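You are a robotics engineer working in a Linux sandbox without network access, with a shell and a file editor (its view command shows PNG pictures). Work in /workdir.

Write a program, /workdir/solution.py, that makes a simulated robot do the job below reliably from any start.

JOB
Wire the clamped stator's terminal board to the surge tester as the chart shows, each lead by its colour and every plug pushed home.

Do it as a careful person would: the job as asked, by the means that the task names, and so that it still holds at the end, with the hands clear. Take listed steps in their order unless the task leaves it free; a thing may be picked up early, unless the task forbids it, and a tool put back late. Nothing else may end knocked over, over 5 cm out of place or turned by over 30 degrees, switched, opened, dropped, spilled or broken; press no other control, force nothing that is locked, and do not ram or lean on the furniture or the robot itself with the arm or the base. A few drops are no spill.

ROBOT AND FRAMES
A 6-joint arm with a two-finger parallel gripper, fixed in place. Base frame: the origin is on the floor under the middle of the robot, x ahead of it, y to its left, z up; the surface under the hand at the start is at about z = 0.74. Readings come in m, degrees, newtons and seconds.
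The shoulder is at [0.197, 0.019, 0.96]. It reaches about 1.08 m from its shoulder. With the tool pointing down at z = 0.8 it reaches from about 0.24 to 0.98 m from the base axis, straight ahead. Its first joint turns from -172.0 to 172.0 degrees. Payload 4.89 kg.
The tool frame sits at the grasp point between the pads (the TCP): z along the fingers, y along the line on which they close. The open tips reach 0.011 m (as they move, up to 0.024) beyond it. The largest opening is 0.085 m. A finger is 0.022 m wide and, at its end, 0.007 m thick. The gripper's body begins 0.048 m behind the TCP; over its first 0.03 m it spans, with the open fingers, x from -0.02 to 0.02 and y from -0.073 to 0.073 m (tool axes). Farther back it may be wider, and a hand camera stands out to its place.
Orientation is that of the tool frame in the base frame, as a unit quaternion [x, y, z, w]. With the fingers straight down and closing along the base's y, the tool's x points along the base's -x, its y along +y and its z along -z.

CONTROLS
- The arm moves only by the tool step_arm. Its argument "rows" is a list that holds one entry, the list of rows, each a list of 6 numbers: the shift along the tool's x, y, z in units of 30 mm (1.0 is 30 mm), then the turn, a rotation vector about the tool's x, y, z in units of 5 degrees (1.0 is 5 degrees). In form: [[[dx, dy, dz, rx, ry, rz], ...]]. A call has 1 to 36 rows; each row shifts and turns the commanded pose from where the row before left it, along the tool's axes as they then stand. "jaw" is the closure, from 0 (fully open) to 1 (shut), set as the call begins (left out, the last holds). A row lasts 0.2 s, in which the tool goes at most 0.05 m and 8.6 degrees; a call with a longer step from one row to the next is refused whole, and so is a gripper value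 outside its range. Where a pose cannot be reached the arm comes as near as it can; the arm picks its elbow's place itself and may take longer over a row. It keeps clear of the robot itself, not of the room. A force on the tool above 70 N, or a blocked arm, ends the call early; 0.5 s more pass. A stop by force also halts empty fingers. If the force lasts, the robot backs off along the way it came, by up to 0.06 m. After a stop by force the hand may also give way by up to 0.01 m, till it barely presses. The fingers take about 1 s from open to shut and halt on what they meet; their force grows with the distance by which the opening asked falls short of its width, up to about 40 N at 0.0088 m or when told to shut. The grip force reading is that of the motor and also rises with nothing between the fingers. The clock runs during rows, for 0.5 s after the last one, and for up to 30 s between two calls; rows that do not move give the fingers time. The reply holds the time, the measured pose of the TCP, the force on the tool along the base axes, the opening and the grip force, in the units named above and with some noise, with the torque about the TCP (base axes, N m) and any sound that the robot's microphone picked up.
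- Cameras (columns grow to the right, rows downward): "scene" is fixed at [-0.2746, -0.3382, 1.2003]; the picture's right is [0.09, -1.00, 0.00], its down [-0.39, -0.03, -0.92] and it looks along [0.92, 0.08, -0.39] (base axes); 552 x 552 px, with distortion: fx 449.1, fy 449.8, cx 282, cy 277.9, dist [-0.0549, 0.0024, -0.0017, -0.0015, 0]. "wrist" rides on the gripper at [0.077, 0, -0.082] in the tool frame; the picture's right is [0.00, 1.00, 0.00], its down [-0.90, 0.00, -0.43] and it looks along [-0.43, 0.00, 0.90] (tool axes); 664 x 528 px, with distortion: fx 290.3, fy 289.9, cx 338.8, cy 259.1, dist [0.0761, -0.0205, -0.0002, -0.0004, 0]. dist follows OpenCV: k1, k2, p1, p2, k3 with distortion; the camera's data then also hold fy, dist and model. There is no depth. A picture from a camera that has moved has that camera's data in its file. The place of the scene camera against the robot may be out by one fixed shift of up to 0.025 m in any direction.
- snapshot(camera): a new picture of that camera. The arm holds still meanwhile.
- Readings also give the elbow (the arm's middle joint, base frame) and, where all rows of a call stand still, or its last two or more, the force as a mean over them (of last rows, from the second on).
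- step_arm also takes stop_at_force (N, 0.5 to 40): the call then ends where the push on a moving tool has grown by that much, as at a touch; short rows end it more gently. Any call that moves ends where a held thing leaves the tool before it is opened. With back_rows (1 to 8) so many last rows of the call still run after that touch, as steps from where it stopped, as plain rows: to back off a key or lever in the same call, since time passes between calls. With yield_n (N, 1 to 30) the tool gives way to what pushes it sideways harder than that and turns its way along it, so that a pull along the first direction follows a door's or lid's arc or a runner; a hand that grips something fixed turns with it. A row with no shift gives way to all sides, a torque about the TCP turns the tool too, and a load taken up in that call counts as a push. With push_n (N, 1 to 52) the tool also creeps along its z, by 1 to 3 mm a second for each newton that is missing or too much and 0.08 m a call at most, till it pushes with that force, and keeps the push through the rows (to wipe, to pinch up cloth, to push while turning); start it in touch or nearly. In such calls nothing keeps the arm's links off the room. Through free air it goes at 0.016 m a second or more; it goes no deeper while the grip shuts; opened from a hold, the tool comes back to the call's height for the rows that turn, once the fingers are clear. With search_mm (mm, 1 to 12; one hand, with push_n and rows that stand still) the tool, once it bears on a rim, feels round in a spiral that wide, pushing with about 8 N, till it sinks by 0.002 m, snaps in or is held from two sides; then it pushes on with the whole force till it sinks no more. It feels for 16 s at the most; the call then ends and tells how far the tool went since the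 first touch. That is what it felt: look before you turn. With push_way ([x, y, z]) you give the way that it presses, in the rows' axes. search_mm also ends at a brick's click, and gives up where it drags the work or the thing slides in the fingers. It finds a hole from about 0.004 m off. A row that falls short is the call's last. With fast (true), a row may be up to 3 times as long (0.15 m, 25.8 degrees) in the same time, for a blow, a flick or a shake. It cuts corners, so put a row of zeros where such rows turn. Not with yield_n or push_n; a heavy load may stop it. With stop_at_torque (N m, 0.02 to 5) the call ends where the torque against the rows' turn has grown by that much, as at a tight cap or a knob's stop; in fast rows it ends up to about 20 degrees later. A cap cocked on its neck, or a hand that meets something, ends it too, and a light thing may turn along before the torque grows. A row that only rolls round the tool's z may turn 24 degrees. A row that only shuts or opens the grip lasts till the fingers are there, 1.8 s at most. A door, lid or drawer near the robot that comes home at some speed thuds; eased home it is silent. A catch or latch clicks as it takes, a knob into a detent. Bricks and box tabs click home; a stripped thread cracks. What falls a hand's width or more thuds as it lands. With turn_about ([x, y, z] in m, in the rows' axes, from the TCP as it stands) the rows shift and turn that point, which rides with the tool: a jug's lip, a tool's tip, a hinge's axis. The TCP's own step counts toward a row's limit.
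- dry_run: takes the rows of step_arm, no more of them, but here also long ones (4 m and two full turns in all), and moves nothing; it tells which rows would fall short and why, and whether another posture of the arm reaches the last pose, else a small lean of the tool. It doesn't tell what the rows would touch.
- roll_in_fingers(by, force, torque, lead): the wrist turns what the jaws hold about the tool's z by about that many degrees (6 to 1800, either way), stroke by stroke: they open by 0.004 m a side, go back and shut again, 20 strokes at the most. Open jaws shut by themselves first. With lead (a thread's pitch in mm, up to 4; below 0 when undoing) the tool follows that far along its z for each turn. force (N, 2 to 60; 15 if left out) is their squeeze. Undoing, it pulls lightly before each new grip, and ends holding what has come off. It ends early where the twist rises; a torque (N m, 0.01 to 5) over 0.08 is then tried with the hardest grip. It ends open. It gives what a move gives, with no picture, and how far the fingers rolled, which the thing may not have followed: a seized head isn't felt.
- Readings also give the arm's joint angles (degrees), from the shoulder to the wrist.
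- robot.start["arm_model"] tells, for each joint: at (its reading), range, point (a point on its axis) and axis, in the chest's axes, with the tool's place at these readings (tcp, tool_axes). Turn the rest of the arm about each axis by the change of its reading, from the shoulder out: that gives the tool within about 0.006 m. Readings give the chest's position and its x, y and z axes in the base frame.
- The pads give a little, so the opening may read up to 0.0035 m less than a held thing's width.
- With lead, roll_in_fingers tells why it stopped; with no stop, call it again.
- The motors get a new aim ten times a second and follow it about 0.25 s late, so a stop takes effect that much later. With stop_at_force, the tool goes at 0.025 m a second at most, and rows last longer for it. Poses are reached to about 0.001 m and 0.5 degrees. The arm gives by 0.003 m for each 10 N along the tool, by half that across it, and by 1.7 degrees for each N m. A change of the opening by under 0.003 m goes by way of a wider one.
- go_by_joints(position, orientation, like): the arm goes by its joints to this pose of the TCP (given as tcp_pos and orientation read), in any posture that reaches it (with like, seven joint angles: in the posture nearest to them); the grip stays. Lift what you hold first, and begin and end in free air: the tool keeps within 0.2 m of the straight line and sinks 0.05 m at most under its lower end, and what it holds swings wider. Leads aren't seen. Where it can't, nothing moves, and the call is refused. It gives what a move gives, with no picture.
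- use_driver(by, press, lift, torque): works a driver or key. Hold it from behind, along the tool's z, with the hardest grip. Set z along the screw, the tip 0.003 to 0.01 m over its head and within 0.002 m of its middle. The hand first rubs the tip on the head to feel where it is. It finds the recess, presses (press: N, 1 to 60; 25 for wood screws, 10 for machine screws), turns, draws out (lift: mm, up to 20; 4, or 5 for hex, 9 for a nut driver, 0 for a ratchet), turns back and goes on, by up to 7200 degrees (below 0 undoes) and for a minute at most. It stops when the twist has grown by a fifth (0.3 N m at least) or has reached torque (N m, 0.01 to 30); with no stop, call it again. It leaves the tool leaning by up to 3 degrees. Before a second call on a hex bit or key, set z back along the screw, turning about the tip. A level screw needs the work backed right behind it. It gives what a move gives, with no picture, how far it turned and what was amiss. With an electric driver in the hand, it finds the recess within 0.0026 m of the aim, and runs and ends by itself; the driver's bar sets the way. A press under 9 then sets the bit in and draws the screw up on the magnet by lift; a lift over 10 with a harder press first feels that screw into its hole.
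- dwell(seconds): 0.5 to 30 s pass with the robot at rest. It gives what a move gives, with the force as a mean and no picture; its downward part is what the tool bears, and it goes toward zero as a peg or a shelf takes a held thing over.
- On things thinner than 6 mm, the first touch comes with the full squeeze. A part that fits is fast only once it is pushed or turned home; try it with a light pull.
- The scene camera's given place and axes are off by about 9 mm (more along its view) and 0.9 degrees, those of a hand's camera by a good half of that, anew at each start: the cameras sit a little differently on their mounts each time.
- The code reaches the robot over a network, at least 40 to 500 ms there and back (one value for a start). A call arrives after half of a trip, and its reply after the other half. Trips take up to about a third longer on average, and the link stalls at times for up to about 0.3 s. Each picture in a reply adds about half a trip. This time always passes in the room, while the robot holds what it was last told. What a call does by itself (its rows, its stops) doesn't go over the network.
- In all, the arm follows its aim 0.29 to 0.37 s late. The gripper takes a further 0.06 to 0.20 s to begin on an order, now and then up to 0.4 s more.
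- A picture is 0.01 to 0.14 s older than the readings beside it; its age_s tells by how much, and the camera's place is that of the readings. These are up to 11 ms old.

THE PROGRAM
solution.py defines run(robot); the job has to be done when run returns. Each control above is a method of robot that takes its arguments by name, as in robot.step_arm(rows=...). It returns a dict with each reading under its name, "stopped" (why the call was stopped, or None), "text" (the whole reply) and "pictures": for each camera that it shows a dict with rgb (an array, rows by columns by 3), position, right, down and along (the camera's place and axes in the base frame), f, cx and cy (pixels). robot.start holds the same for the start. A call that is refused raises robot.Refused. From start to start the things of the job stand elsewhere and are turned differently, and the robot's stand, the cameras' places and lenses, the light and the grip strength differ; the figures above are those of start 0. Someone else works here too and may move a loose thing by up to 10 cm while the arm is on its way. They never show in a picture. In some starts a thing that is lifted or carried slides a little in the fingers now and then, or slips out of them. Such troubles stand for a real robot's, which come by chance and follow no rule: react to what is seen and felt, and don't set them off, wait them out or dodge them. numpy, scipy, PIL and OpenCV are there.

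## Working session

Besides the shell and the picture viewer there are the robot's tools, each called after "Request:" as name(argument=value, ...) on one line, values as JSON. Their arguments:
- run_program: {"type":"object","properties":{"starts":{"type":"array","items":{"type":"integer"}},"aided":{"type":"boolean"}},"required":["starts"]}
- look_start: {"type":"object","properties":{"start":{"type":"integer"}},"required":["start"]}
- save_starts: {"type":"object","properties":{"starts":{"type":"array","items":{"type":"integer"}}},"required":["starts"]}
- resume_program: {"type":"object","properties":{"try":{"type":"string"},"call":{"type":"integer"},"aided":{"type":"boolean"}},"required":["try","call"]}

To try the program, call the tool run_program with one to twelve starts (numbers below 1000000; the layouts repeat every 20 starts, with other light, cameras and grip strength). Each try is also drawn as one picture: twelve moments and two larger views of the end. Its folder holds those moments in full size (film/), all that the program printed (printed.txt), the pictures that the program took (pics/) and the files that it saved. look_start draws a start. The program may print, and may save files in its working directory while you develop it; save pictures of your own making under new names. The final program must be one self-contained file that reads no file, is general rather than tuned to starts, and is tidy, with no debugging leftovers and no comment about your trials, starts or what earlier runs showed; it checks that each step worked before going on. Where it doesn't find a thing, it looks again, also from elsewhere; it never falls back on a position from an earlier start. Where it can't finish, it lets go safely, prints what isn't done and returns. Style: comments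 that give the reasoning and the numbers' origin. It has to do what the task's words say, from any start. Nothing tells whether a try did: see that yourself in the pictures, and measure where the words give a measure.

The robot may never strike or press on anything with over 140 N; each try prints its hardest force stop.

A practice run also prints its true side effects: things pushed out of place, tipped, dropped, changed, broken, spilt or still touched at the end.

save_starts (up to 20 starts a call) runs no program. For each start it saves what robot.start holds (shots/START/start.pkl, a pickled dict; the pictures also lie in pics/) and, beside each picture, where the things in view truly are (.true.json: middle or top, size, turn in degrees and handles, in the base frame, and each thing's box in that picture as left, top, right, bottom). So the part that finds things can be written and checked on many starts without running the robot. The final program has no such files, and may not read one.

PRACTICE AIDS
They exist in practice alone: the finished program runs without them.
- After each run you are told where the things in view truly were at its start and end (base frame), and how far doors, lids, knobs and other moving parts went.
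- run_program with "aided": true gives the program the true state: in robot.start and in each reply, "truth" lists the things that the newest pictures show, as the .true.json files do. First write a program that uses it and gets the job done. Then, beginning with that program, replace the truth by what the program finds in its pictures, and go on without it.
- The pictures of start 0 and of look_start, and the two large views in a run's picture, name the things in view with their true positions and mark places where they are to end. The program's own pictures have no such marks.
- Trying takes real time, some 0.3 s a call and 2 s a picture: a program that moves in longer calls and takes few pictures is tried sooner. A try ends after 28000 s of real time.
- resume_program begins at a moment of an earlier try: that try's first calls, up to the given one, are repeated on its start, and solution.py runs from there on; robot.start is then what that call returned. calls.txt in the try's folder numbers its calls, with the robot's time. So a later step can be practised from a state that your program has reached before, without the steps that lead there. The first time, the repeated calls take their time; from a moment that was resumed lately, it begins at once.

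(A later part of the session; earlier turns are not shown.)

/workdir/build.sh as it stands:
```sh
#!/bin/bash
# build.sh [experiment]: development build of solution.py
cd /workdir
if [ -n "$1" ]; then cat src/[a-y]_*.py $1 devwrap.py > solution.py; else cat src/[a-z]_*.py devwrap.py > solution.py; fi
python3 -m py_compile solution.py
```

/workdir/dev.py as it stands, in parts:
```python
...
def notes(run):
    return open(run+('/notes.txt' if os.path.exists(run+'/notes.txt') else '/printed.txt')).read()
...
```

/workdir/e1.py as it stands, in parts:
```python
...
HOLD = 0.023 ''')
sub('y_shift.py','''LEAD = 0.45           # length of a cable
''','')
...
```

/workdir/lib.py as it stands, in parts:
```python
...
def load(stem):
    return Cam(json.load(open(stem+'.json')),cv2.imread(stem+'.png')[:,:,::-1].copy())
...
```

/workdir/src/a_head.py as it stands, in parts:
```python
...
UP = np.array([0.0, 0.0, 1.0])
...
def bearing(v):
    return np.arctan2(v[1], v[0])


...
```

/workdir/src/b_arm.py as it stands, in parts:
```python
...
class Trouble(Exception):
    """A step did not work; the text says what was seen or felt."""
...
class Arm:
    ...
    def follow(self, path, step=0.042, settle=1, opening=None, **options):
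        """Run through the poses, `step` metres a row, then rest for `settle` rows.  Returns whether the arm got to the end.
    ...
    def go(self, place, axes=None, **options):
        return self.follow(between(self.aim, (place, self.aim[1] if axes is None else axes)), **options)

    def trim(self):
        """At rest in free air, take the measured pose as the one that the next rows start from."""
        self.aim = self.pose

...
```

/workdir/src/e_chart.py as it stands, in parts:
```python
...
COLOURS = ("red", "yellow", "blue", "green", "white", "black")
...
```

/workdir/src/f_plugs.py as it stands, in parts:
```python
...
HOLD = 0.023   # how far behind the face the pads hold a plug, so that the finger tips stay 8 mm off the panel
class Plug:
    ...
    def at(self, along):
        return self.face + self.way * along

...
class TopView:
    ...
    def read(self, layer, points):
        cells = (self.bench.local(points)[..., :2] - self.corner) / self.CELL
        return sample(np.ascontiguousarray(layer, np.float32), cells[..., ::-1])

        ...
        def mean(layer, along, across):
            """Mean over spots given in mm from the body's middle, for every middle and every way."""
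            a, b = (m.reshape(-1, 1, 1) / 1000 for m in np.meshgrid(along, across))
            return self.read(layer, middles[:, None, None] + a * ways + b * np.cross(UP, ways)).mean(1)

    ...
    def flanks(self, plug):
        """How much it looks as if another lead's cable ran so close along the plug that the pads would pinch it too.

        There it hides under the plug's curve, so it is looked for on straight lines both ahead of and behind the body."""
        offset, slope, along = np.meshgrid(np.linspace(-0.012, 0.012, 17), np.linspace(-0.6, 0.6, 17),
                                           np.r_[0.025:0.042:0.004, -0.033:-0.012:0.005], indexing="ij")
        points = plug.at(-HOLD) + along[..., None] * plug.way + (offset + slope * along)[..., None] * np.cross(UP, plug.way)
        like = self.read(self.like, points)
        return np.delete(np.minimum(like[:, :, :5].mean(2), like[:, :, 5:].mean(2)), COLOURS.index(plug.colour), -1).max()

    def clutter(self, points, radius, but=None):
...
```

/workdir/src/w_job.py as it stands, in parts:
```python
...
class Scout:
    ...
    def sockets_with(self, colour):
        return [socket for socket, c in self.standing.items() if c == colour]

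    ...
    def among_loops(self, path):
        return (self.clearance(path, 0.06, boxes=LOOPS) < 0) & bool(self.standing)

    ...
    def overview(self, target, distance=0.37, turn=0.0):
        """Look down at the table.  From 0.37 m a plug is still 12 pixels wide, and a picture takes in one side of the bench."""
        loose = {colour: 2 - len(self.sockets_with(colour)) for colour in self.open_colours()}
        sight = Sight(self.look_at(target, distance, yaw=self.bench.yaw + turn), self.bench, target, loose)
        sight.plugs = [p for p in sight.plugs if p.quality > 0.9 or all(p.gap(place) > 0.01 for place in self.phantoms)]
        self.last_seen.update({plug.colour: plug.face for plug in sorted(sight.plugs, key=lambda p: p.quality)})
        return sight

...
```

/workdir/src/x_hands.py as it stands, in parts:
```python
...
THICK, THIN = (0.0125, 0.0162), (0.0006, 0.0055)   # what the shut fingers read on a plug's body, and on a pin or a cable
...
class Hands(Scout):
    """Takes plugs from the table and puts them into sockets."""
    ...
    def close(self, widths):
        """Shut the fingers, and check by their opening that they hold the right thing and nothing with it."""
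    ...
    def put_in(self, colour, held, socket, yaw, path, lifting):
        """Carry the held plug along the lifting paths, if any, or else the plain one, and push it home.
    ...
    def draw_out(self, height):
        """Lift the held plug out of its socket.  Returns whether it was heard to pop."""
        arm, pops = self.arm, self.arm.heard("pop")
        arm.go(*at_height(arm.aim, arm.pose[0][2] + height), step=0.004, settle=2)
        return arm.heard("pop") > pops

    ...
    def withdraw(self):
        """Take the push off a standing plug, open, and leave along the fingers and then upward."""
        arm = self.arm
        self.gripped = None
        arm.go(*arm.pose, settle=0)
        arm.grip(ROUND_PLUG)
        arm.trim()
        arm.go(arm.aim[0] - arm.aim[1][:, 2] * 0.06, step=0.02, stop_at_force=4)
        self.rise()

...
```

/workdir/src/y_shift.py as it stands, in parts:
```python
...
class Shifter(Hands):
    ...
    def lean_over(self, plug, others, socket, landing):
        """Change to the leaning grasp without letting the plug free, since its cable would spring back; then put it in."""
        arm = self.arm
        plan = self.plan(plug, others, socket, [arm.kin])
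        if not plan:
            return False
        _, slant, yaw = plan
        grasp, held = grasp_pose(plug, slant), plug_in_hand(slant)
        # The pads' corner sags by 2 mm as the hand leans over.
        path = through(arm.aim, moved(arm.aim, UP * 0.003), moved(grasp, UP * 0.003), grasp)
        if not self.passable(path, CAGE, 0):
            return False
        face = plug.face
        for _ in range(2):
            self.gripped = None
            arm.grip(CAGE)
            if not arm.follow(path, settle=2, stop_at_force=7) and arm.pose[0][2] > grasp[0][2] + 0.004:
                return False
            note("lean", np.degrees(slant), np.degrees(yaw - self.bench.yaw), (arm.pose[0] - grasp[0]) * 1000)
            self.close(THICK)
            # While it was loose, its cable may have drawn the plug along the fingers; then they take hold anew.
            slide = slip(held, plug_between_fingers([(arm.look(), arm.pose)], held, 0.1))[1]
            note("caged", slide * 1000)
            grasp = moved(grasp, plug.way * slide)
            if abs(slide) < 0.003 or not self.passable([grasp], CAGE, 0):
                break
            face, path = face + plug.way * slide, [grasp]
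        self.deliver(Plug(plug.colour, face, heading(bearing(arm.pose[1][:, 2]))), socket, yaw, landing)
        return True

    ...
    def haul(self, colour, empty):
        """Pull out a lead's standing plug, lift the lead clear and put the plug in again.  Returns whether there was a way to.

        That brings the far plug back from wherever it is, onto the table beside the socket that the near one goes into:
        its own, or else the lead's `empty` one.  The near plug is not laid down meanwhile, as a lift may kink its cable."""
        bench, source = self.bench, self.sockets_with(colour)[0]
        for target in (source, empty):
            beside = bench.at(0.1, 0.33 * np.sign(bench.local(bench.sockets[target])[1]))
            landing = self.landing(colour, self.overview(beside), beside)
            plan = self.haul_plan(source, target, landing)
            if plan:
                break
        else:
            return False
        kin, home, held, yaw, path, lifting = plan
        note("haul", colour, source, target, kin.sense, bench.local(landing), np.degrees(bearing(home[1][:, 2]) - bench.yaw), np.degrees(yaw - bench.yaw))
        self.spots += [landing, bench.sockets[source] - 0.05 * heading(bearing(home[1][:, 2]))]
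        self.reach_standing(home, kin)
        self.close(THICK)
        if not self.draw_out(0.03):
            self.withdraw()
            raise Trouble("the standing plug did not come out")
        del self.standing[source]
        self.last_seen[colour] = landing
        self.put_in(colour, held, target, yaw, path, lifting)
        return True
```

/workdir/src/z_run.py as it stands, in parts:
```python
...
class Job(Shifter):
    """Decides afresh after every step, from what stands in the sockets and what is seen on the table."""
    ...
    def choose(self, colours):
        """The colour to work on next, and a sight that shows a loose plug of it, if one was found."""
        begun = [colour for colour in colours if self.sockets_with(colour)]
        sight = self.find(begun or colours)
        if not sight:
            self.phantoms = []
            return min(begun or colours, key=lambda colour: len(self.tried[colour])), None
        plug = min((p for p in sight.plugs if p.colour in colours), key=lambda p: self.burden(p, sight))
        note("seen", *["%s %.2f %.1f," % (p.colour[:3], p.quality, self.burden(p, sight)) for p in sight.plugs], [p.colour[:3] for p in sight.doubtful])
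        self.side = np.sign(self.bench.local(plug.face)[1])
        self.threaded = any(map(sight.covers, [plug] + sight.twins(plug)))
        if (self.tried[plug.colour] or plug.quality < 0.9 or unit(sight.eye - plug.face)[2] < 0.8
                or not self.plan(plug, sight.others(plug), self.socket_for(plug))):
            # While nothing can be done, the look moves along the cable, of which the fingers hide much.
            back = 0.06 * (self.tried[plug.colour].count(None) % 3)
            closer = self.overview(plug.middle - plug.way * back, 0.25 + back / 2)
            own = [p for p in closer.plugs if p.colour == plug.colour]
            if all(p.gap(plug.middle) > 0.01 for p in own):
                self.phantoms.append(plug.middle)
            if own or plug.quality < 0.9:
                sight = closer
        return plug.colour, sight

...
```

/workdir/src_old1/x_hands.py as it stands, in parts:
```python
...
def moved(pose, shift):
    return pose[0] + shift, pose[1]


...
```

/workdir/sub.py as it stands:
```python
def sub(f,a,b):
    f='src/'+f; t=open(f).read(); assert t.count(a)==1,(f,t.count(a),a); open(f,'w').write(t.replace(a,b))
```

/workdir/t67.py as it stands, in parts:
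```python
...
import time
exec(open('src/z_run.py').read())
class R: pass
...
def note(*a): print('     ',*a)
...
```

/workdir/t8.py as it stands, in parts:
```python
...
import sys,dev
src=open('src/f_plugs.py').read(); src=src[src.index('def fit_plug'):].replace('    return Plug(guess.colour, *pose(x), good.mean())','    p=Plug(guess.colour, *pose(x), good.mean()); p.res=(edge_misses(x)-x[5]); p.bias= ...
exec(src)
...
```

```bash
cd /workdir && cat src/a_head.py src/b_arm.py; sed -n 238,256p src/x_hands.py; cat t70.py exp16_tail.py devwrap.py
```

```text
"""Wire the stator's terminal board to the surge tester as the chart shows.

1. The hand camera finds both socket panels, whose rings also calibrate its mount.  The chart gives each socket's colour.
2. A loose plug is found by its colour and outline.  The fingers take it leaning along it, so that rolling the hand over
   sets it upright.  Its pin is dabbed into the socket's mouth, and it is pushed until it snaps and sits flat.
3. A plug that the leaning hand cannot get at is first moved by its body, its pin or its cable.  A lead whose far end is
   out of sight is pulled out again and laid out anew.
4. At the end, and whenever a plug is heard to pop, all sockets are looked at and doubtful plugs are pressed in again.

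Units are metres, radians and newtons.  A pose is (place, axes as columns) in the base frame.  The sizes of things were
measured with the hand camera and by touch; where things are is found anew each time.  Costs and scores only rank choices.
"""
from contextlib import suppress
from itertools import product

import numpy as np
import cv2
from scipy.ndimage import minimum_filter
from scipy.optimize import least_squares, linear_sum_assignment
from scipy.spatial.transform import Rotation as Rot

UP = np.array([0.0, 0.0, 1.0])


def unit(v):
    v = np.asarray(v, float)
    return v / np.linalg.norm(v, axis=-1, keepdims=True)


def heading(angle):
    """Level unit vector at this angle (radians) from the base's x."""
    return np.array([np.cos(angle), np.sin(angle), 0.0])


def bearing(v):
    return np.arctan2(v[1], v[0])


def wrap(angle):
    return (angle + np.pi) % (2 * np.pi) - np.pi


class View:
    """One picture and its camera.  `mount` (shift, rotation vector; camera axes) corrects the given place."""

    def __init__(self, pic, mount=np.zeros(6)):
        self.rgb = pic["rgb"]
        # For finding edges: colour counts three times, so that a shadow's rim is not taken for a thing's.
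        self.tones = cv2.GaussianBlur(self.rgb.astype(np.float32), (0, 0), 0.7)
        self.tones += 2 * (self.tones - self.tones.mean(2, keepdims=True))
        self.K = np.array([[pic["f"], 0, pic["cx"]], [0, pic.get("fy", pic["f"]), pic["cy"]], [0, 0, 1.0]])
        self.dist = np.array(pic.get("dist", np.zeros(5)), float)
        self.given_pos = np.array(pic["position"], float)
        self.given_axes = Rot.from_matrix(np.array([pic["right"], pic["down"], pic["along"]], float).T).as_matrix()
        self.set_mount(mount)

    def set_mount(self, mount):
        self.pos = self.given_pos + self.given_axes @ mount[:3]
        self.axes = self.given_axes @ Rot.from_rotvec(mount[3:]).as_matrix()

    def project(self, points):
        """Pixels of base-frame points; those behind or far beside the lens land outside the picture."""
        q = (np.asarray(points, float) - self.pos) @ self.axes
        depth = np.maximum(q[..., 2], 1e-4)
        x, y = q[..., 0] / depth, q[..., 1] / depth
        k1, k2, p1, p2, k3 = self.dist
        r2 = np.minimum(x * x + y * y, 2.5)   # the picture's corners are at about 2; far beyond them the lens model folds back
        gain = 1 + r2 * (k1 + r2 * (k2 + r2 * k3))
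        xd = x * gain + 2 * p1 * x * y + p2 * (r2 + 2 * x * x)
        yd = y * gain + p1 * (r2 + 2 * y * y) + 2 * p2 * x * y
        uv = np.stack([self.K[0, 0] * xd + self.K[0, 2], self.K[1, 1] * yd + self.K[1, 2]], -1)
        return np.where((q[..., 2:] > 1e-3) & (x * x + y * y < 2.5)[..., None], uv, -1000.0)

    def rays(self, pixels):
        n = cv2.undistortPoints(np.array(pixels, float).reshape(-1, 1, 2), self.K, self.dist).reshape(-1, 2)
        return unit(np.c_[n, np.ones(len(n))] @ self.axes.T)

    def inside(self, uv, margin=2):
        h, w = self.rgb.shape[:2]
        return (uv[..., 0] > margin) & (uv[..., 0] < w - 1 - margin) & (uv[..., 1] > margin) & (uv[..., 1] < h - 1 - margin)


def sample(image, uv):
    """Bilinear values of an image at pixels of any array shape."""
    flat = np.asarray(uv, np.float32).reshape(-1, 2)
    n = len(flat)
    block = np.zeros((-(-n // 1024) * 1024, 2), np.float32)   # remap takes at most 32767 a side
    block[:n] = flat
    out = cv2.remap(image, block.reshape(-1, 1024, 2), None, cv2.INTER_LINEAR, borderMode=cv2.BORDER_REPLICATE)
    return out.reshape((-1,) + image.shape[2:])[:n].reshape(np.shape(uv)[:-1] + image.shape[2:])

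# ---------------------------------------------------------------- the arm

WIDE = 0.085   # the gripper's largest opening


class Trouble(Exception):
    """A step did not work; the text says what was seen or felt."""


SETBACKS = (Trouble, ValueError, IndexError, cv2.error)   # the others come from a fit to a picture that shows nothing usable


def tool_axes(yaw, tilt, roll):
    """Tool axes (columns) with the fingers leaning out along `yaw` by `tilt` from straight down (radians).

    With roll 0 the hand camera hangs below the leaning hand, with roll pi it rides on top."""
    return (Rot.from_euler("ZY", [yaw, np.pi - tilt]) * Rot.from_euler("z", roll)).as_matrix()


class Kinematics:
    """The arm's joints in closed form, with link sizes from robot.start["arm_model"].

    The elbow is always up; the wrist has two postures.  Turned over (`sense` -1), its housings stand above a hand
    that leans outward, well clear of the bench.  The plain posture (`sense` 1) reaches up to 0.2 m farther."""

    def __init__(self, start, sense):
        self.sense = sense
        model = start["arm_model"]
        point, axis = np.array(model["point"]), np.array(model["axis"])
        side = axis[1]
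        self.base = point[0] + np.array(start["chest position"])
        self.upper, self.fore = (np.linalg.norm(np.cross(v, side)) for v in (point[3] - point[1], point[4] - point[3]))
        self.offset = (point[5] - point[0]) @ side
        self.wrist = (point[5] - point[6]) @ axis[5]
        self.tool = (np.array(model["tcp"]) - point[5]) @ axis[6]
        # A degree off every end stop; the elbow stays bent, but not so far that the hand meets the upper arm,
        # and the wrist stays off its singular pose.
        self.limits = np.radians(np.array(model["range"])[[0, 1, 3, 4, 5, 6]] + [1, -1])
        self.limits[0, 1] = np.radians(90)
        self.limits[2] = np.radians([10, 139])
        self.limits[4] = np.sort(np.radians([18, 162]) * sense)

    def joints(self, pos, R):
        """Joint angles for many poses at once; nan where a pose is out of reach."""
        pos, R = np.atleast_2d(pos), np.reshape(R, (-1, 3, 3))
        z = R[:, :, 2]
        d = pos - self.tool * z - self.base
        with np.errstate(invalid="ignore"):
            q1 = np.arctan2(d[:, 1], d[:, 0]) - np.arcsin(self.offset / np.hypot(d[:, 0], d[:, 1]))
            out = np.c_[np.cos(q1), np.sin(q1), 0 * q1]
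            side = np.cross(UP, out)
            link = unit(np.cross(z, side))
            pitch = np.arctan2(-link[:, 2], (link * out).sum(1)) + np.pi * (self.sense < 0)
            link *= self.sense
            q5 = wrap(np.arctan2(-(z * side).sum(1), (z * np.cross(side, link)).sum(1)) + np.pi / 2)
            q6 = np.arctan2((R[:, :, 1] * link).sum(1), -(R[:, :, 0] * link).sum(1))
            d = d - self.wrist * link
            a, b = (d * out).sum(1), d[:, 2]
            q3 = np.arccos((a * a + b * b - self.upper ** 2 - self.fore ** 2) / (2 * self.upper * self.fore))
            q2 = np.arctan2(a, b) - np.arctan2(self.fore * np.sin(q3), self.upper + self.fore * np.cos(q3))
        return np.c_[q1, q2, q3, q2 + q3 - pitch, q5, q6]

    @staticmethod
    def mast(q):
        """The least angles of the first two joints at which the arm stays off the robot's mast and head, as dry_run gives them."""
        upper = np.interp(q[:, 1], np.radians([30, 40, 50, 60]), np.radians([-108, -114, -127, -146]))
        fore = np.interp(q[:, 1] + q[:, 2], np.radians([68, 85, 100, 110]), np.radians([-80, -100, -108, -146]))
        elbow = np.interp(q[:, 0], np.radians([20, 35, 60, 80, 130]), np.radians([-45, -19, -13, -11, 7]))
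        return np.c_[np.maximum(upper, fore), elbow]

    def margin(self, q):
        """How far the joints stay within their limits."""
        return np.nan_to_num(np.c_[q - self.limits[:, 0], self.limits[:, 1] - q, q[:, :2] - self.mast(q)].min(1), nan=-9)

    def forward(self, q):
        """Tool places, tool axes and points along the forearm and wrist for rows of joint angles."""
        q1, q2, q3, q4, q5, q6 = np.atleast_2d(q).T[:, :, None]
        out = np.c_[np.cos(q1), np.sin(q1), 0 * q1]
        side = np.cross(UP, out)
        elbow = self.base + self.upper * (out * np.sin(q2) + UP * np.cos(q2))
        first = elbow + self.fore * (out * np.sin(q2 + q3) + UP * np.cos(q2 + q3))
        link = out * np.cos(q2 + q3 - q4) - UP * np.sin(q2 + q3 - q4)
        second = first + self.offset * side + self.wrist * link
        z = np.cross(side, link) * np.sin(q5) + side * np.cos(q5)
        x = -link * np.cos(q6) - np.cross(z, link) * np.sin(q6)
        links = np.stack([(elbow + first) / 2, first, first + self.offset * side, second], 1)
        return second + self.tool * z, np.stack([x, np.cross(z, x), z], 2), links


def hand_balls(opening):
    """The hand as balls (x, y, z, radius) in the tool frame, from the gripper's data and its outline in the scene picture."""
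    half = opening / 2
    balls = [(0, 0, z, 0.039) for z in (-0.125, -0.16, -0.2)] + [(0.083, 0, -0.096, 0.021), (0, 0, -0.068, 0.02)]
    for s in (-1, 1):
        balls += [(x, s * (half + 0.0035), z, 0.0035) for x in (-0.0075, 0.0075) for z in (0.0205, 0.005)]
        balls += [(x, s * (half + 0.014), -0.018, 0.009) for x in (-0.006, 0.006)]
        balls += [(0, s * (half * 0.6 + 0.032), -0.042, 0.016), (0, s * 0.052, -0.075, 0.018), (0, s * 0.025, -0.075, 0.02)]
        balls += [(-0.045, s * 0.008, z, 0.013) for z in (-0.095, -0.115)]
    return np.array(balls)


def hand_in_picture(view, pose, opening):
    """Mask of the pixels that the fingers and the palm cover."""
    mask = np.zeros(view.rgb.shape[:2], np.uint8)
    half = opening / 2
    tip = 0.0245 - 0.0135 * (opening / WIDE) ** 2   # the tips reach 11 mm beyond the TCP when open and 24 mm when shut
    # Boxes (x, y from, y to, z from, z to) round the pad, the finger's links and the palm.
    for x, y0, y1, z0, z1 in ((0.012, half - 0.0005, half + 0.009, tip - 0.04, tip + 0.001),
                              (0.010, half + 0.005, half + 0.020, tip - 0.045, tip - 0.014),
                              (0.019, half + 0.001, half + 0.028, -0.07, tip - 0.040),
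                              (0.019, 0.5 * half - 0.003, 0.075, -0.07, tip - 0.056),
                              (0.015, -0.001, 0.075, -0.07, -0.052)):
        for s in (-1, 1):
            corners = np.array([(a, s * b, c) for a in (-x, x) for b in np.linspace(y0, y1, 5) for c in np.linspace(z0, z1, 5)])
            uv = view.project(pose[0] + corners @ pose[1].T)
            cv2.fillConvexPoly(mask, cv2.convexHull(uv[uv[:, 0] > -999].astype(np.int32)), 255)
    return mask


def moved(pose, shift):
    return pose[0] + shift, pose[1]


def between(a, b):
    """Poses at most 1 cm and 3 degrees apart on the straight way from pose a to pose b."""
    turn = Rot.from_matrix(a[1].T @ b[1]).as_rotvec()
    n = int(max(np.linalg.norm(b[0] - a[0]) / 0.01, np.linalg.norm(turn) / np.radians(3))) + 1
    return [(a[0] + (b[0] - a[0]) * f, a[1] @ Rot.from_rotvec(turn * f).as_matrix()) for f in np.arange(1, n + 1) / n]


def through(*poses):
    return [pose for a, b in zip(poses, poses[1:]) for pose in between(a, b)]


class Arm:
    """Moves the tool along paths of poses (place, axes) and keeps the newest reading."""

    def __init__(self, robot):
        self.robot = robot
        self.postures = [Kinematics(robot.start, sense) for sense in (-1, 1)]
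        self.kin = self.postures[int(robot.start["joint angles"][5] > 0)]
        self.mount = np.zeros(6)
        self.sounds = ""
        self.take(robot.start)
        self.aim = self.pose

    def take(self, reading):
        self.reading = reading
        self.pose = (np.array(reading["tcp_pos"], float), Rot.from_quat(reading["orientation"]).as_matrix())
        self.width = reading["width"]
        self.force = np.array(reading.get("mean force", reading["wrist_force"]), float)

    def call(self, control, **arguments):
        try:
            reply = control(**arguments)
        except self.robot.Refused as refusal:
            raise Trouble(f"a move was refused: {refusal}")
        self.sounds += str(reply.get("heard", ""))
        return reply

    def heard(self, sound):
        """How often this sound has been heard so far.  A plug goes home with a "snap" and comes out with a "pop"."""
        return self.sounds.count(sound)

    def look(self):
        view = View(self.call(self.robot.snapshot, camera="wrist")["pictures"]["wrist"], self.mount)
        view.hand = hand_in_picture(view, self.pose, self.width)
        return view

    def send(self, rows, **options):
        """Returns whether the rows ran to their end."""
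        self.take(self.call(self.robot.step_arm, rows=[[[float(v) for v in row] for row in rows]], **options))
        return not self.reading["stopped"] and "out of reach" not in self.reading["text"]

    def follow(self, path, step=0.042, settle=1, opening=None, **options):
        """Run through the poses, `step` metres a row, then rest for `settle` rows.  Returns whether the arm got to the end.

        A row may go 0.05 m and 8.6 degrees at most; it is given in units of 30 mm and 5 degrees, 36 rows to a call."""
        path = [self.aim] + list(path)
        places = np.array([p for p, _ in path])
        turns = Rot.from_matrix(np.array([R for _, R in path]))
        effort = np.maximum(np.linalg.norm(np.diff(places, axis=0), axis=1) / step,
                            (turns[:-1].inv() * turns[1:]).magnitude() / np.radians(8))
        marks = np.r_[0, np.cumsum(effort + 1e-9)]
        # A short last row lets the lagging arm catch up.
        stops = np.linspace(0, marks[-1], int(np.ceil(marks[-1])) + 1)[1:]
        if len(stops) > 2:
            stops = np.r_[stops[:-1], marks[-1] - 0.3, marks[-1]]
        rows, (here, axes) = [], self.aim
        for stop in stops:
            k = min(np.searchsorted(marks, stop), len(marks) - 1) - 1
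            f = (stop - marks[k]) / (marks[k + 1] - marks[k])
            place = places[k] + (places[k + 1] - places[k]) * f
            new = (turns[k] * Rot.from_rotvec((turns[k].inv() * turns[k + 1]).as_rotvec() * f)).as_matrix()
            rows.append(np.r_[axes.T @ (place - here) / 0.03, np.degrees(Rot.from_matrix(axes.T @ new).as_rotvec()) / 5])
            here, axes = place, new
        rows += [np.zeros(6)] * settle
        if opening is not None:
            options["jaw"] = 1 - opening / WIDE
        for part in np.array_split(rows, -(-len(rows) // 36)):
            if not self.send(part, **options):
                self.aim = self.pose
                return False
        self.aim = path[-1]
        return True

    def go(self, place, axes=None, **options):
        return self.follow(between(self.aim, (place, self.aim[1] if axes is None else axes)), **options)

    def trim(self):
        """At rest in free air, take the measured pose as the one that the next rows start from."""
        self.aim = self.pose

    def grip(self, opening):
        self.send([np.zeros(6)], jaw=1 - opening / WIDE)

    def go_by_joints(self, place, axes, kin):
        """The readings list seven joints, of which the third is fixed at zero."""
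        like = np.insert(np.degrees(kin.joints(place, axes)[0]), 2, 0)
        self.take(self.call(self.robot.go_by_joints, position=place.tolist(), orientation=Rot.from_matrix(axes).as_quat().tolist(),
                            like=like.tolist()))
        self.aim, self.kin = self.pose, self.postures[int(self.reading["joint angles"][5] > 0)]
            arm.grip(ROUND_PLUG)
        arm.trim()
        place, axes = arm.aim
        tips, lean, paths = place + 0.02 * axes[:, 2], np.arccos(np.clip(-axes[2, 2], -1, 1)), []
        for rest in (0.1, 0.3, 0.5) if carried and lean > 0.7 else ():
            turn = Rot.from_rotvec(unit(np.cross(UP, axes[:, 2])) * (lean - rest)).as_matrix()
            steep = (tips + turn @ (place - tips) + 0.02 * UP, turn @ axes)
            paths.append(through(arm.aim, steep, moved(steep, 0.06 * UP)))
        plain = between(arm.aim, self.raised(arm.aim, place[2] + 0.05))
        self.move(next((path for path in paths if self.passable(path, ROUND_PLUG, 0)), plain), step=0.02, settle=0)

    def grip_plug(self, plug, kin, pose_for, opening=ROUND_PLUG):
        """Look at a lying plug once more from just above and close the fingers on it.  Returns the plug as gripped."""
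        arm = self.arm
        self.travel(moved(pose_for(plug), UP * LOOK_UP), kin, opening=ROUND_PLUG)
        near = fit_lying(arm.look(), plug)
        note("near", near.quality, (near.face - plug.face) * 1000, near.way[2])
        if near.quality < 0.6:
            raise Trouble("the plug is not where it was seen")
from bare import *
A=sum((pickle.load(open(f,'rb')) for f in sorted(glob.glob('runs/03*/dets.pkl'))),[])
def flanks3(self, plug):
    offset, slope, bend, along = np.meshgrid(np.linspace(-0.01, 0.01, 14), np.linspace(-0.6, 0.6, 25), np.linspace(-10,10,15),
                                           np.r_[0.027:0.056:0.0055, -0.008:-0.025:-0.004], indexing="ij")
    points = plug.at(-HOLD) + along[..., None] * plug.way + (offset + slope * along+bend*along**2)[..., None] * np.cross(UP, plug.way)
    like = self.read(self.like, points)
    return np.delete(np.minimum(like[..., :6,:].mean(-2), like[..., 6:,:].mean(-2)), COLOURS.index(plug.colour), -1).max()
F=[d for d in A if d['f2']>0.12 and d['q']>0.8]
B={}
for d in F:
    run=d['s'][:17]
    if run not in B: B[run]=bsurvey(run)
    M,b=B[run]; v=bview(d['s'],M); p=Plug(d['c'],d['face'],d['way'])
    d['f3']=flanks3(TopView(v,b,0.002,p.middle,0.1),p)
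def lab(d,t):
    im=d['im'].copy(); cv2.putText(im,t,(2,12),0,0.4,(255,0,255),1); cv2.putText(im,d['s'][14:17]+'/'+d['s'][-9:-6]+d['c'][:3],(2,155),0,0.4,(255,0,255),1); return im
F.sort(key=lambda d:-d['f3'])
print(len(F)); mont([lab(d,'%.2f %.2f'%(d['f'],d['f3'])) for d in F[:88]],'v/a.png',11,1)

_work=Job.work_on
_done=set()
def throw(self,plug,sight):
    b=self.bench; mate=b.local(b.sockets[self.sockets_with(plug.colour)[0]])
    for _,kin,turn,tilt in self.steep_grips(plug.middle,plug.way,SHALLOW,ROUND_PLUG,sight.others(plug),(-15,0,15,30)):
        pose_for=lambda p: steep_pose(p.middle,bearing(p.way)+turn,tilt,SHALLOW)
        for dv,dy in product((0.1,0.16,0.04,-0.05),(0,0.7,-0.7)):
            laid=Plug(plug.colour,b.at(-0.245,mate[1]+dv*np.sign(mate[1]),0.02),heading(bearing(plug.way)+dy))
            path=self.hop(pose_for(plug),pose_for(laid),kin)
            if path:
                self.grip_plug(plug,kin,pose_for); self.carry(path); self.let_go(); note('INJECT thrown',plug.colour); return True
def work_on(self,colour,sight):
    n=len(self.standing)//2
    if self.sockets_with(colour) and colour not in _done and n in (0,2,4,5) and sight:
        _done.add(colour)
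        P=[p for p in sight.plugs if p.colour==colour]
        if n!=4 and P and throw(self,P[0],sight): return
        note('INJECT haul',colour); sight=None
    _work(self,colour,sight)
Job.work_on=work_on

# ---- development wrapper
import json as _json, pickle as _pickle
np.set_printoptions(precision=4, suppress=True, linewidth=220)
_SKIP=('time_s','tcp_pos','orientation','wrist_force','wrist_torque','width','gripper_force','joint angles','elbow','chest position','chest axes',"joints allow a turn about the tool's z of",'truth','mean force')
_LIMIT=4200
class _Late(BaseException): pass
class _Spy:
    def __init__(s,robot):
        s._r=robot; s.start=robot.start; s.Refused=robot.Refused; s.n=0; s.pics=0; s.last=robot.start; s.truth=robot.start.get('truth')
        s.f=open('log.jsonl','w'); s.notes=open('notes.txt','w'); s.told=[]
    def __getattr__(s,name):
        fn=getattr(s._r,name)
        def call(**kw):
            if s.last['time_s']-s.start['time_s']>_LIMIT: raise _Late()
            r=fn(**kw); s.n+=1
            rec={k:v for k,v in r.items() if k not in('pictures','text')}
            rec['call']=s.n; rec['name']=name; rec['kw']={k:v for k,v in kw.items() if k!='rows'}
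            if 'rows' in kw: rec['nrows']=len(kw['rows'][0])
            if r.get('truth') is not None: s.truth=r['truth']
            if name=='snapshot':
                s.pics+=1; rec['pic']=s.pics; rec['position']=list(r['pictures'][kw['camera']]['position'])
            elif 'tcp_pos' in r:
                s.last=r
                extra=[l for l in r['text'].split('\n') if l.split(':')[0] not in _SKIP]
                rec['extra']=extra
                extra=[e[:70] for e in extra if not e.startswith('stop') and e not in s.told]
                s.told+=[e for e in extra if e.startswith('hardest')]
                if extra or r['stopped']: note('  ~',(r['stopped'] or '')[:60],extra)
            s.f.write(_json.dumps(rec,default=lambda o:np.asarray(o).tolist())+'\n'); s.f.flush()
            return r
        return call
_SPY=None
def note(*a):
    print(f'[{_SPY.n} p{_SPY.pics} t{_SPY.last["time_s"]}]',*[round(float(x),4) if isinstance(x,(float,np.floating)) else x for x in a],file=_SPY.notes,flush=True)
_run=run
def run(robot):
    global _SPY
    _SPY=_Spy(robot)
    try: _run(_SPY)
    except _Late: print('DEV TIME LIMIT')
    note('end')
```

```bash
cd /workdir && cat sub.py && cat > e7.py <<'EOF'
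from sub import sub
sub('f_plugs.py','''        There it hides under the plug's curve, so it is looked for on straight lines both ahead of and behind the body."""
        offset, slope, along = np.meshgrid(np.linspace(-0.012, 0.012, 17), np.linspace(-0.6, 0.6, 17),
                                           np.r_[0.025:0.042:0.004, -0.033:-0.012:0.005], indexing="ij")
        points = plug.at(-HOLD) + along[..., None] * plug.way + (offset + slope * along)[..., None] * np.cross(UP, plug.way)
        like = self.read(self.like, points)
        return np.delete(np.minimum(like[:, :, :5].mean(2), like[:, :, 5:].mean(2)), COLOURS.index(plug.colour), -1).max()
''','''        There it hides under the plug's curve, so it is looked for on gentle arcs both ahead of and behind the body."""
        offset, slope, bend, along = np.meshgrid(np.linspace(-0.01, 0.01, 14), np.linspace(-0.6, 0.6, 25), np.linspace(-10, 10, 15),
                                                 np.r_[0.027:0.056:0.0055, -0.008:-0.025:-0.004], indexing="ij")
        aside = offset + slope * along + bend * along ** 2
        like = self.read(self.like, plug.at(-HOLD) + along[..., None] * plug.way + aside[..., None] * np.cross(UP, plug.way))
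        return np.delete(np.minimum(like[..., :6, :].mean(-2), like[..., 6:, :].mean(-2)), COLOURS.index(plug.colour), -1).max()
''')
sub('z_run.py','''            closer = self.overview(plug.middle - plug.way * back, 0.25 + back / 2)
            own = [p for p in closer.plugs if p.colour == plug.colour]
''','''            for turn in (0, 0.9, -0.9):   # from one side a unit may hide the plug
                closer = self.overview(plug.middle - plug.way * back, 0.25 + back / 2, turn)
                own = [p for p in closer.plugs if p.colour == plug.colour]
                if own:
                    break
''')
EOF
python3 e7.py && ls runs/030 runs/031 | head -40 && grep -n "step_arm" runs/031/*236*/calls.txt runs/030/*236*/calls.txt 2>/dev/null | tail -5
```

```text
def sub(f,a,b):
    f='src/'+f; t=open(f).read(); assert t.count(a)==1,(f,t.count(a),a); open(f,'w').write(t.replace(a,b))ls: cannot access 'runs/030': No such file or directory
ls: cannot access 'runs/031': No such file or directory
```

```bash
cd /workdir && ls runs | tail -5; R=$(ls -d runs/03*/*236*); echo $R; ls $R; cat $R/printed.txt; wc -l $R/calls.txt; cat bare.py | head -70
```

```text
031_start239
031_start253
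031_start254
031_start257
031_start258

__pycache__
bare.py
build.sh
checks.pkl
dets.pkl
dev.py
devwrap.py
draws.pkl
e1.py
e2.py
e3.py
e4.py
e5.py
e6.py
e7.py
exp0.py
exp1.py
exp10.py
exp11.py
exp12.py
exp13.py
exp14.py
exp15.py
exp15_tail.py
exp16.py
exp16_tail.py
exp2.py
exp3.py
exp4.py
exp5.py
exp6.py
exp7.py
exp8.py
exp9.py
final.sh
final_024.py
final_030.py
fl.pkl
held.pkl
holds.pkl
hts.pkl
layouts.pkl
lg.py
lib.py
lint.py
mkres.py
mont.py
nt.sh
o1.txt
o2.txt
pics
pk.py
pm.py
pm2.py
runs
seq.py
shots
solution.py
src
src_old1
src_old10
src_old2
src_old3
src_old4
src_old5
src_old6
src_old7
src_old8
src_old9
src_tmp
stand.pkl
stand2.pkl
start0
sub.py
sv.sh
t1.py
t10.py
t11.py
t12.py
t13.py
t14.py
t15.py
t16.py
t17.py
t18.py
t19.py
t2.py
t20.py
t21.py
t22.py
t23.py
t24.py
t25.py
t26.py
t27.py
t28.py
t29.py
t3.py
t30.py
t31.py
t32.py
t33.py
t34.py
t35.py
t36.py
t37.py
t38.py
t39.py
t4.py
t40.py
t41.py
t42.py
t43.py
t44.py
t45.py
t46.py
t47.py
t48.py
t49.py
t5.py
t50.py
t51.py
t52.py
t53.py
t54.py
t55.py
t56.py
t57.py
t58.py
t59.py
t6.py
t60.py
t61.py
t62.py
t63.py
t64.py
t65.py
t66.py
t67.py
t68.py
t69.py
t7.py
t70.py
t8.py
t9.py
tl.py
twins.pkl
v
ways.sh
# tools for runs of the stripped program (no log)
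from dev import *
import pickle
def stems(run): return [f[:-4] for f in sorted(glob.glob(run+'/pics/*_wrist.png')) if '/000_' not in f]
def toolpose(v):
    cam=np.array([[0,1,0],[-0.9,0,-0.43],[-0.43,0,0.9]],float).T; cam=Rot.from_matrix(cam).as_matrix()
    R=v.given_axes@cam.T
    return v.given_pos-R@CAMERA,R
def bview(stem,M=np.zeros(6),w=0.085):
    v=View(loadpic(stem),M); v.tool=toolpose(v); v.hand=hand_in_picture(v,v.tool,w); return v
def bsurvey(run):
    c=run+'/survey.pkl'
    if os.path.exists(c): M,p=pickle.load(open(c,'rb')); return M,Bench(p)
    S=stems(run); base=np.array([0.197,0.019,0.96])
    for i,s in enumerate(S[:8]):
        v=bview(s); p=side_by_side(*find_panels(v,TABLE+PANEL_HEIGHT,base))
        if p: break
    views=[bview(s) for s in S[i:i+4]]
    panels=[best_window(views,x) for x in p]
    for reach in (0.006,0.003,0.002):
        sg=[(view,p,i,ring_centre(view,pt,reach)) for view in views for p in (0,1) for i,pt in enumerate(grid_points(panels[p]))]
        sg=[s for s in sg if s[3] is not None]; M,panels,miss=calibrate(sg,panels)
    pickle.dump((M,panels),open(c,'wb')); return M,Bench(panels)
def crop(v,pt,k=2.5,r=36,draw=True):
    c=np.clip(v.project(pt+0.02*UP).astype(int),0,[663,527])
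    im=cv2.resize(cv2.copyMakeBorder(v.rgb,r,r,r,r,0)[c[1]:c[1]+2*r,c[0]:c[0]+2*r],None,fx=k,fy=k,interpolation=cv2.INTER_CUBIC).copy()
    if draw:
        for q in v.project(outline(pt,-UP,v.pos,STANDING)[0]): cv2.circle(im,tuple(((q-c+r+0.5)*k-0.5).round().astype(int)),1,(255,0,255),-1)
    return im[:,:,::-1].copy()
WANT=['green','black','white','red','yellow','blue','red','yellow','blue','black','white','green']
if __name__=='__main__':
    ims=[]
    for run in sorted(glob.glob(f'runs/{sys.argv[1]}_start*')):
        M,b=bsurvey(run); V=[bview(s,M) for s in stems(run)[-6:]]
        R=np.array([standing_plug(V,b.sockets[k],WANT[k]) for k in range(12)])
        print(run[-3:],'shows',R[:,0].round(2),'\n    flush',R[:,1].round(2))
        for k,vs in ((0,V[:3]),(11,V[3:])):
            sc=[standing_plug([v],b.sockets[k],'green')[0] for v in vs]
            for j in np.argsort(sc)[::-1][:2]:
                im=crop(vs[j],b.sockets[k],2.2,34); cv2.putText(im,f'{run[-3:]}:{k}',(2,12),0,0.45,(255,0,255),1); ims.append(im)
    mont(ims,'v/a.png',8,1)ls: cannot access 'runs/03*/*236*': No such file or directory
cat: /printed.txt: No such file or directory
wc: /calls.txt: No such file or directory
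```

```bash
cd /workdir && R=runs/031_start236; ls $R; cat $R/printed.txt; wc -l $R/calls.txt; sed -n 1,3p $R/calls.txt | cut -c1-300; grep -n -i "stop" $R/calls.txt | cut -c1-200 | tail -30
```

```text
calls.txt
dets.pkl
film
film.png
pics
printed.txt
solution.py
survey.pkl
Trying again: no loose black plug was seen
Trying again: the fingers did not get down beside the plug
Trying again: no loose black plug was seen
Trying again: the hand was stopped on its way: stopped in row 2: the force on the tool changed by as much as was asked; the commanded pose now lies on the row's line, as far along as the tool got
Trying again: the plug slipped out of the fingers
Trying again: no loose black plug was seen
Trying again: the black plug lies where the hand cannot get at it
Trying again: no loose black plug was seen
Trying again: no loose black plug was seen
Trying again: no loose black plug was seen
Trying again: no loose black plug was seen
Not done: socket 2 of the terminal board lacks its black plug
Not done: socket 4 of the tester lacks its black plug
510 runs/031_start236/calls.txt
1 7.6 s step_arm
2 12.4 s go_by_joints
3 14.7 s step_arm
```

```bash
cd /workdir && grep -h -A3 " haul " runs/02*/notes.txt | grep grip | awk '{print $5}' | sort | uniq -c; grep -h " press " runs/02*/notes.txt | awk '{print $6}' | sort | uniq -c; grep -h "] grip " runs/02*/notes.txt | awk '{print $5}' | sort | uniq -c
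```

```text
      1 0.0144
      1 0.0146
      7 0.0147
      7 0.0148
      4 0.0149
      1 0.015
      1 0.0151
      3 0.0152
      1 0.0155
      1 0.0156
      2 0.0
      2 0.0001
      2 0.0029
      1 0.0075
      1 0.0144
      1 0.0145
      2 0.0146
      8 0.0147
      7 0.0148
      3 0.0149
      2 0.015
      1 0.0152
      5 0.0
      2 0.0001
      3 0.0025
      1 0.0026
      1 0.0028
      2 0.0034
      4 0.0035
      1 0.0036
      1 0.0037
      1 0.0038
      3 0.0039
      4 0.004
      2 0.0041
      2 0.0042
      1 0.0046
      1 0.0049
      1 0.0063
      1 0.0067
      1 0.0068
      2 0.0071
      2 0.0072
      1 0.0073
      1 0.0125
      1 0.0129
      1 0.0134
      1 0.0135
      1 0.0136
      1 0.0138
      1 0.0139
      1 0.014
      1 0.0141
      1 0.0142
      1 0.0143
      8 0.0144
     10 0.0145
     49 0.0146
    110 0.0147
    145 0.0148
    109 0.0149
     63 0.015
     24 0.0151
     11 0.0152
      7 0.0153
      1 0.0154
      4 0.0155
      2 0.0156
      2 0.0157
      1 0.0158
      1 0.0159
      1 0.0161
```

```bash
cd /workdir && python3 - <<'EOF'
import glob,re,numpy as np
for f in sorted(glob.glob('runs/02[4-9]*/notes.txt')):
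    L=open(f).read().split('\n')
    w=[float(l.split()[4]) for l in L if '] grip ' in l]; w=np.array([x for x in w if x>0.012])*1000
    h=[]
    for i,l in enumerate(L):
        if '] haul ' in l:
            g=[float(x.split()[4])*1000 for x in L[i:i+5] if '] grip ' in x]
            h+=g[:1]
    if len(w): print(f[5:17],len(w),'med %.1f'%np.median(w),np.sort(w)[-4:].round(1),np.round(h,1))
EOF
```

```text
025_start110 1 med 14.9 [14.9] []
025_start121 1 med 14.9 [14.9] []
025_start208 1 med 14.8 [14.8] []
026_start110 2 med 14.9 [14.9 14.9] []
026_start115 2 med 14.8 [14.8 14.8] []
026_start116 2 med 14.8 [14.6 15. ] []
026_start121 2 med 14.8 [14.7 15. ] []
026_start208 2 med 14.8 [14.7 14.8] []
027_start110 2 med 14.9 [14.8 14.9] []
027_start115 2 med 14.9 [14.9 14.9] []
027_start116 2 med 14.7 [14.6 14.8] []
027_start121 2 med 14.9 [14.8 15. ] []
027_start208 2 med 14.9 [14.9 15. ] []
027_start56/ 2 med 14.9 [14.9 14.9] []
028_start110 2 med 14.8 [14.8 14.8] []
028_start116 2 med 14.9 [14.6 15.1] []
028_start121 2 med 14.7 [14.7 14.7] []
028_start208 3 med 14.9 [14.4 14.9 14.9] []
028_start46/ 2 med 14.8 [14.6 15. ] []
028_start56/ 2 med 14.7 [14.5 14.9] []
029_start122 23 med 14.8 [15.  15.  15.  15.3] [14.8 14.7 14.4]
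029_start130 19 med 14.8 [15.1 15.2 15.3 15.6] [14.6 15.1 14.8 15.6]
029_start133 26 med 14.8 [15.  15.1 15.4 15.5] [15.  15.5 14.7 14.7]
```

```bash
cd /workdir && grep -A9 "] haul " runs/029_start130/notes.txt | tail -22 | cut -c1-220; echo; grep -A9 "] haul " runs/029_start133/notes.txt | sed -n 10,24p | cut -c1-220; ls runs/031_start236/pics | tail -3; python3 - <<'EOF'
import json,glob
for f in sorted(glob.glob('/workdir/runs/031_start236/pics/*_wrist.json'))[135:175]:
    d=json.load(open(f)); print(f[-14:],[round(x,3) for x in d['position']],[round(x,2) for x in d['along']])
EOF
```

```text
--
[381 p93 t1272.7] haul green 11 11 -1 [ 0.15   -0.33    0.0075] 40.0 40.0
[386 p93 t1292.8] grip 0.0148 [ 0.07 -0.16  0.03]
[387 p93 t1296.1]   ~  ['heard: pop']
[392 p95 t1338.6] held [0.0099 0.     0.0357] [0.7071 0.     0.7071] -0.573 -0.0 0.2
[395 p95 t1349.2] in [0. 0. 0.] [0.1172 0.1344 6.5359] [-0.32  2.11  4.29]
[396 p95 t1352.3]   ~  ['heard: snap']
[396 p95 t1352.3] home [-0.2     0.1     0.0359] [ 0.82  1.27 20.7 ] 1
[397 p95 t1353.9] flat 0.0 [ 3.12 -0.08 -1.02]
[417 p101 t1409.9] home? 0 0.0 0.0
[417 p101 t1409.9] home? 1 0.0096 -0.0445
--
[500 p125 t1665.4] haul black 9 9 -1 [ 0.15   -0.33    0.0075] -10.0 -10.0
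[505 p125 t1686.9] grip 0.0156 [-4.8  -0.65  4.15]
[506 p125 t1690.2]   ~  ['heard: pop']
[507 p125 t1693.1]   ~ stopped in row 2: the force on the tool changed by as much a []
[507 p125 t1693.1] trouble the plug slipped out of the fingers
[526 p131 t1742.6] home? 0 0.6379 0.4018
[526 p131 t1742.6] home? 1 0.0002 -0.0524
[526 p131 t1742.6] home? 2 0.3614 0.1828
[526 p131 t1742.6] home? 3 0.7124 0.396
[526 p131 t1742.6] home? 4 0.7212 0.3176

[107 p32 t360.3] home? 0 0.0 0.0
--
[226 p61 t738.5] haul white 2 2 -1 [0.09   0.33   0.0075] 0.0 0.0
[231 p61 t758.0] grip 0.0155 [-0.61 -0.41  2.97]
[232 p61 t761.2]   ~  ['heard: pop']
[237 p63 t805.0] held [0.005  0.     0.0374] [0.5299 0.     0.848 ] -0.573 0.3 -0.6
[240 p63 t815.6] in [0. 0. 0.] [0.5418 0.1614 6.8602] [-0.22 -0.29  2.82]
[241 p63 t818.6]   ~  ['heard: snap']
[241 p63 t818.6] home [-0.6    -0.5    -0.2398] [-0.4  -0.34 20.85] 1
[243 p63 t821.9] flat 0.1 [-2.58 -0.71  0.4 ]
[259 p69 t861.6] home? 0 0.0 0.0
[259 p69 t861.6] home? 1 0.0 -0.0717
--
[390 p97 t1277.9] haul green 11 11 -1 [ 0.18   -0.36    0.0075] 40.0 40.0
[395 p97 t1297.3] grip 0.0147 [-0.02 -0.1  -0.09]
559_wrist.png
561_wrist.json
561_wrist.png
538_wrist.json [0.41, -0.152, 1.1] [0.03, -0.03, -1.0]
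540_wrist.json [0.642, -0.134, 1.098] [0.04, -0.03, -1.0]
542_wrist.json [0.624, 0.057, 1.096] [0.04, -0.03, -1.0]
544_wrist.json [0.252, -0.425, 1.039] [-0.14, 0.07, -0.99]
546_wrist.json [0.187, -0.617, 1.032] [0.04, -0.03, -1.0]
548_wrist.json [0.087, -0.578, 1.029] [-0.02, -0.04, -1.0]
551_wrist.json [0.383, -0.308, 1.041] [0.27, -0.05, -0.96]
553_wrist.json [0.416, -0.24, 1.039] [0.2, -0.2, -0.96]
555_wrist.json [0.482, -0.207, 1.039] [0.05, -0.27, -0.96]
557_wrist.json [0.276, -0.442, 1.049] [0.18, -0.04, -0.98]
559_wrist.json [0.284, -0.371, 1.04] [0.21, -0.19, -0.96]
561_wrist.json [0.35, -0.339, 1.039] [0.05, -0.27, -0.96]
```

```bash
cd /workdir && cat > e8.py <<'EOF'
from sub import sub
sub('y_shift.py','''        self.close(THICK)
        if not self.draw_out(0.03):
            self.withdraw()
            raise Trouble("the standing plug did not come out")
        del self.standing[source]
        self.last_seen[colour] = landing
        self.put_in(colour, held, target, yaw, path, lifting)
        return True''','''        self.close((THICK[0], 0.0153))   # any wider, and a cable that arches past is pinched in with the plug
        if not self.draw_out(0.03):
            self.withdraw()
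            raise Trouble("the standing plug did not come out")
        del self.standing[source]
        up, down = lifting
        low = np.sum(self.among_loops(up)) + 1
        if self.arm.follow(up[:low], 0.03, 0, stop_at_force=5):
            self.last_seen[colour] = landing
            self.put_in(colour, held, target, yaw, path, (up[low:], down))
        else:
            # The hand is caught among the other leads, so the plug goes straight back.
            over = [moved(home, UP * 0.06)]
            self.put_in(colour, held, source, bearing(home[1][:, 2]), path, (over, over))
        return True''')
sub('y_shift.py','''        kin, home, held, yaw, path, lifting = plan
''','''        kin, home, held, yaw, path, (up, down) = plan
''')
sub('y_shift.py','''        up, down = lifting
''','')
sub('x_hands.py','''        """Take the push off a standing plug, open, and leave along the fingers and then upward."""
        arm = self.arm
        self.gripped = None
        arm.go(*arm.pose, settle=0)
''','''        """Let go of a standing plug, and leave along the fingers and then upward.

        The pads draw back as they open, so a light push keeps them from lifting the plug."""
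        arm = self.arm
        self.gripped = None
        arm.go(*moved(arm.pose, -0.0015 * UP), settle=0)
''')
EOF
python3 e8.py && cat > zs.py <<'EOF'
import glob,sys
print(glob.glob('runs/031_start236/*'))
EOF
grep -n "def wire" -A22 src/z_run.py | head -5; grep -n "withdraw()" src/*.py
```

```text
121:    def wire(self):
122-        """Take step after step until every plug stands and has been checked, or nothing is left to try."""
123-        for _ in range(self.STEPS):
124-            colours, before = [c for c in self.open_colours() if len(self.tried[c]) < self.PATIENCE], set(self.standing)
125-            try:
src/x_hands.py:315:        self.withdraw()
src/x_hands.py:507:        self.withdraw()
src/y_shift.py:250:            self.withdraw()
```

```bash
cd /workdir && cat > exp17_tail.py <<'EOF'

_work=Job.work_on
_done=set()
_draw=Hands.draw_out
def work_on(self,colour,sight):
    n=len(self.standing)//2
    if self.sockets_with(colour) and colour not in _done and n in (2,4,5) and sight:
        _done.add(colour)
        note('INJECT haul',colour,n); sight=None
        if n!=4:
            def draw_out(h):
                r=_draw(self,h); del self.draw_out
                f=self.arm.follow
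                def follow(path,*a,**k):
                    del self.arm.follow
                    f(path[:3 if n==5 else 10],*a,**k); self.arm.trim(); note('INJECT stop',len(path)); return False
                if r: self.arm.follow=follow
                return r
            self.draw_out=draw_out
    try: _work(self,colour,sight)
    finally: self.__dict__.pop('draw_out',None)
Job.work_on=work_on
EOF
cat src/z_run.py exp17_tail.py > exp17.py && ./build.sh exp17.py
```

```text
(no output)
```

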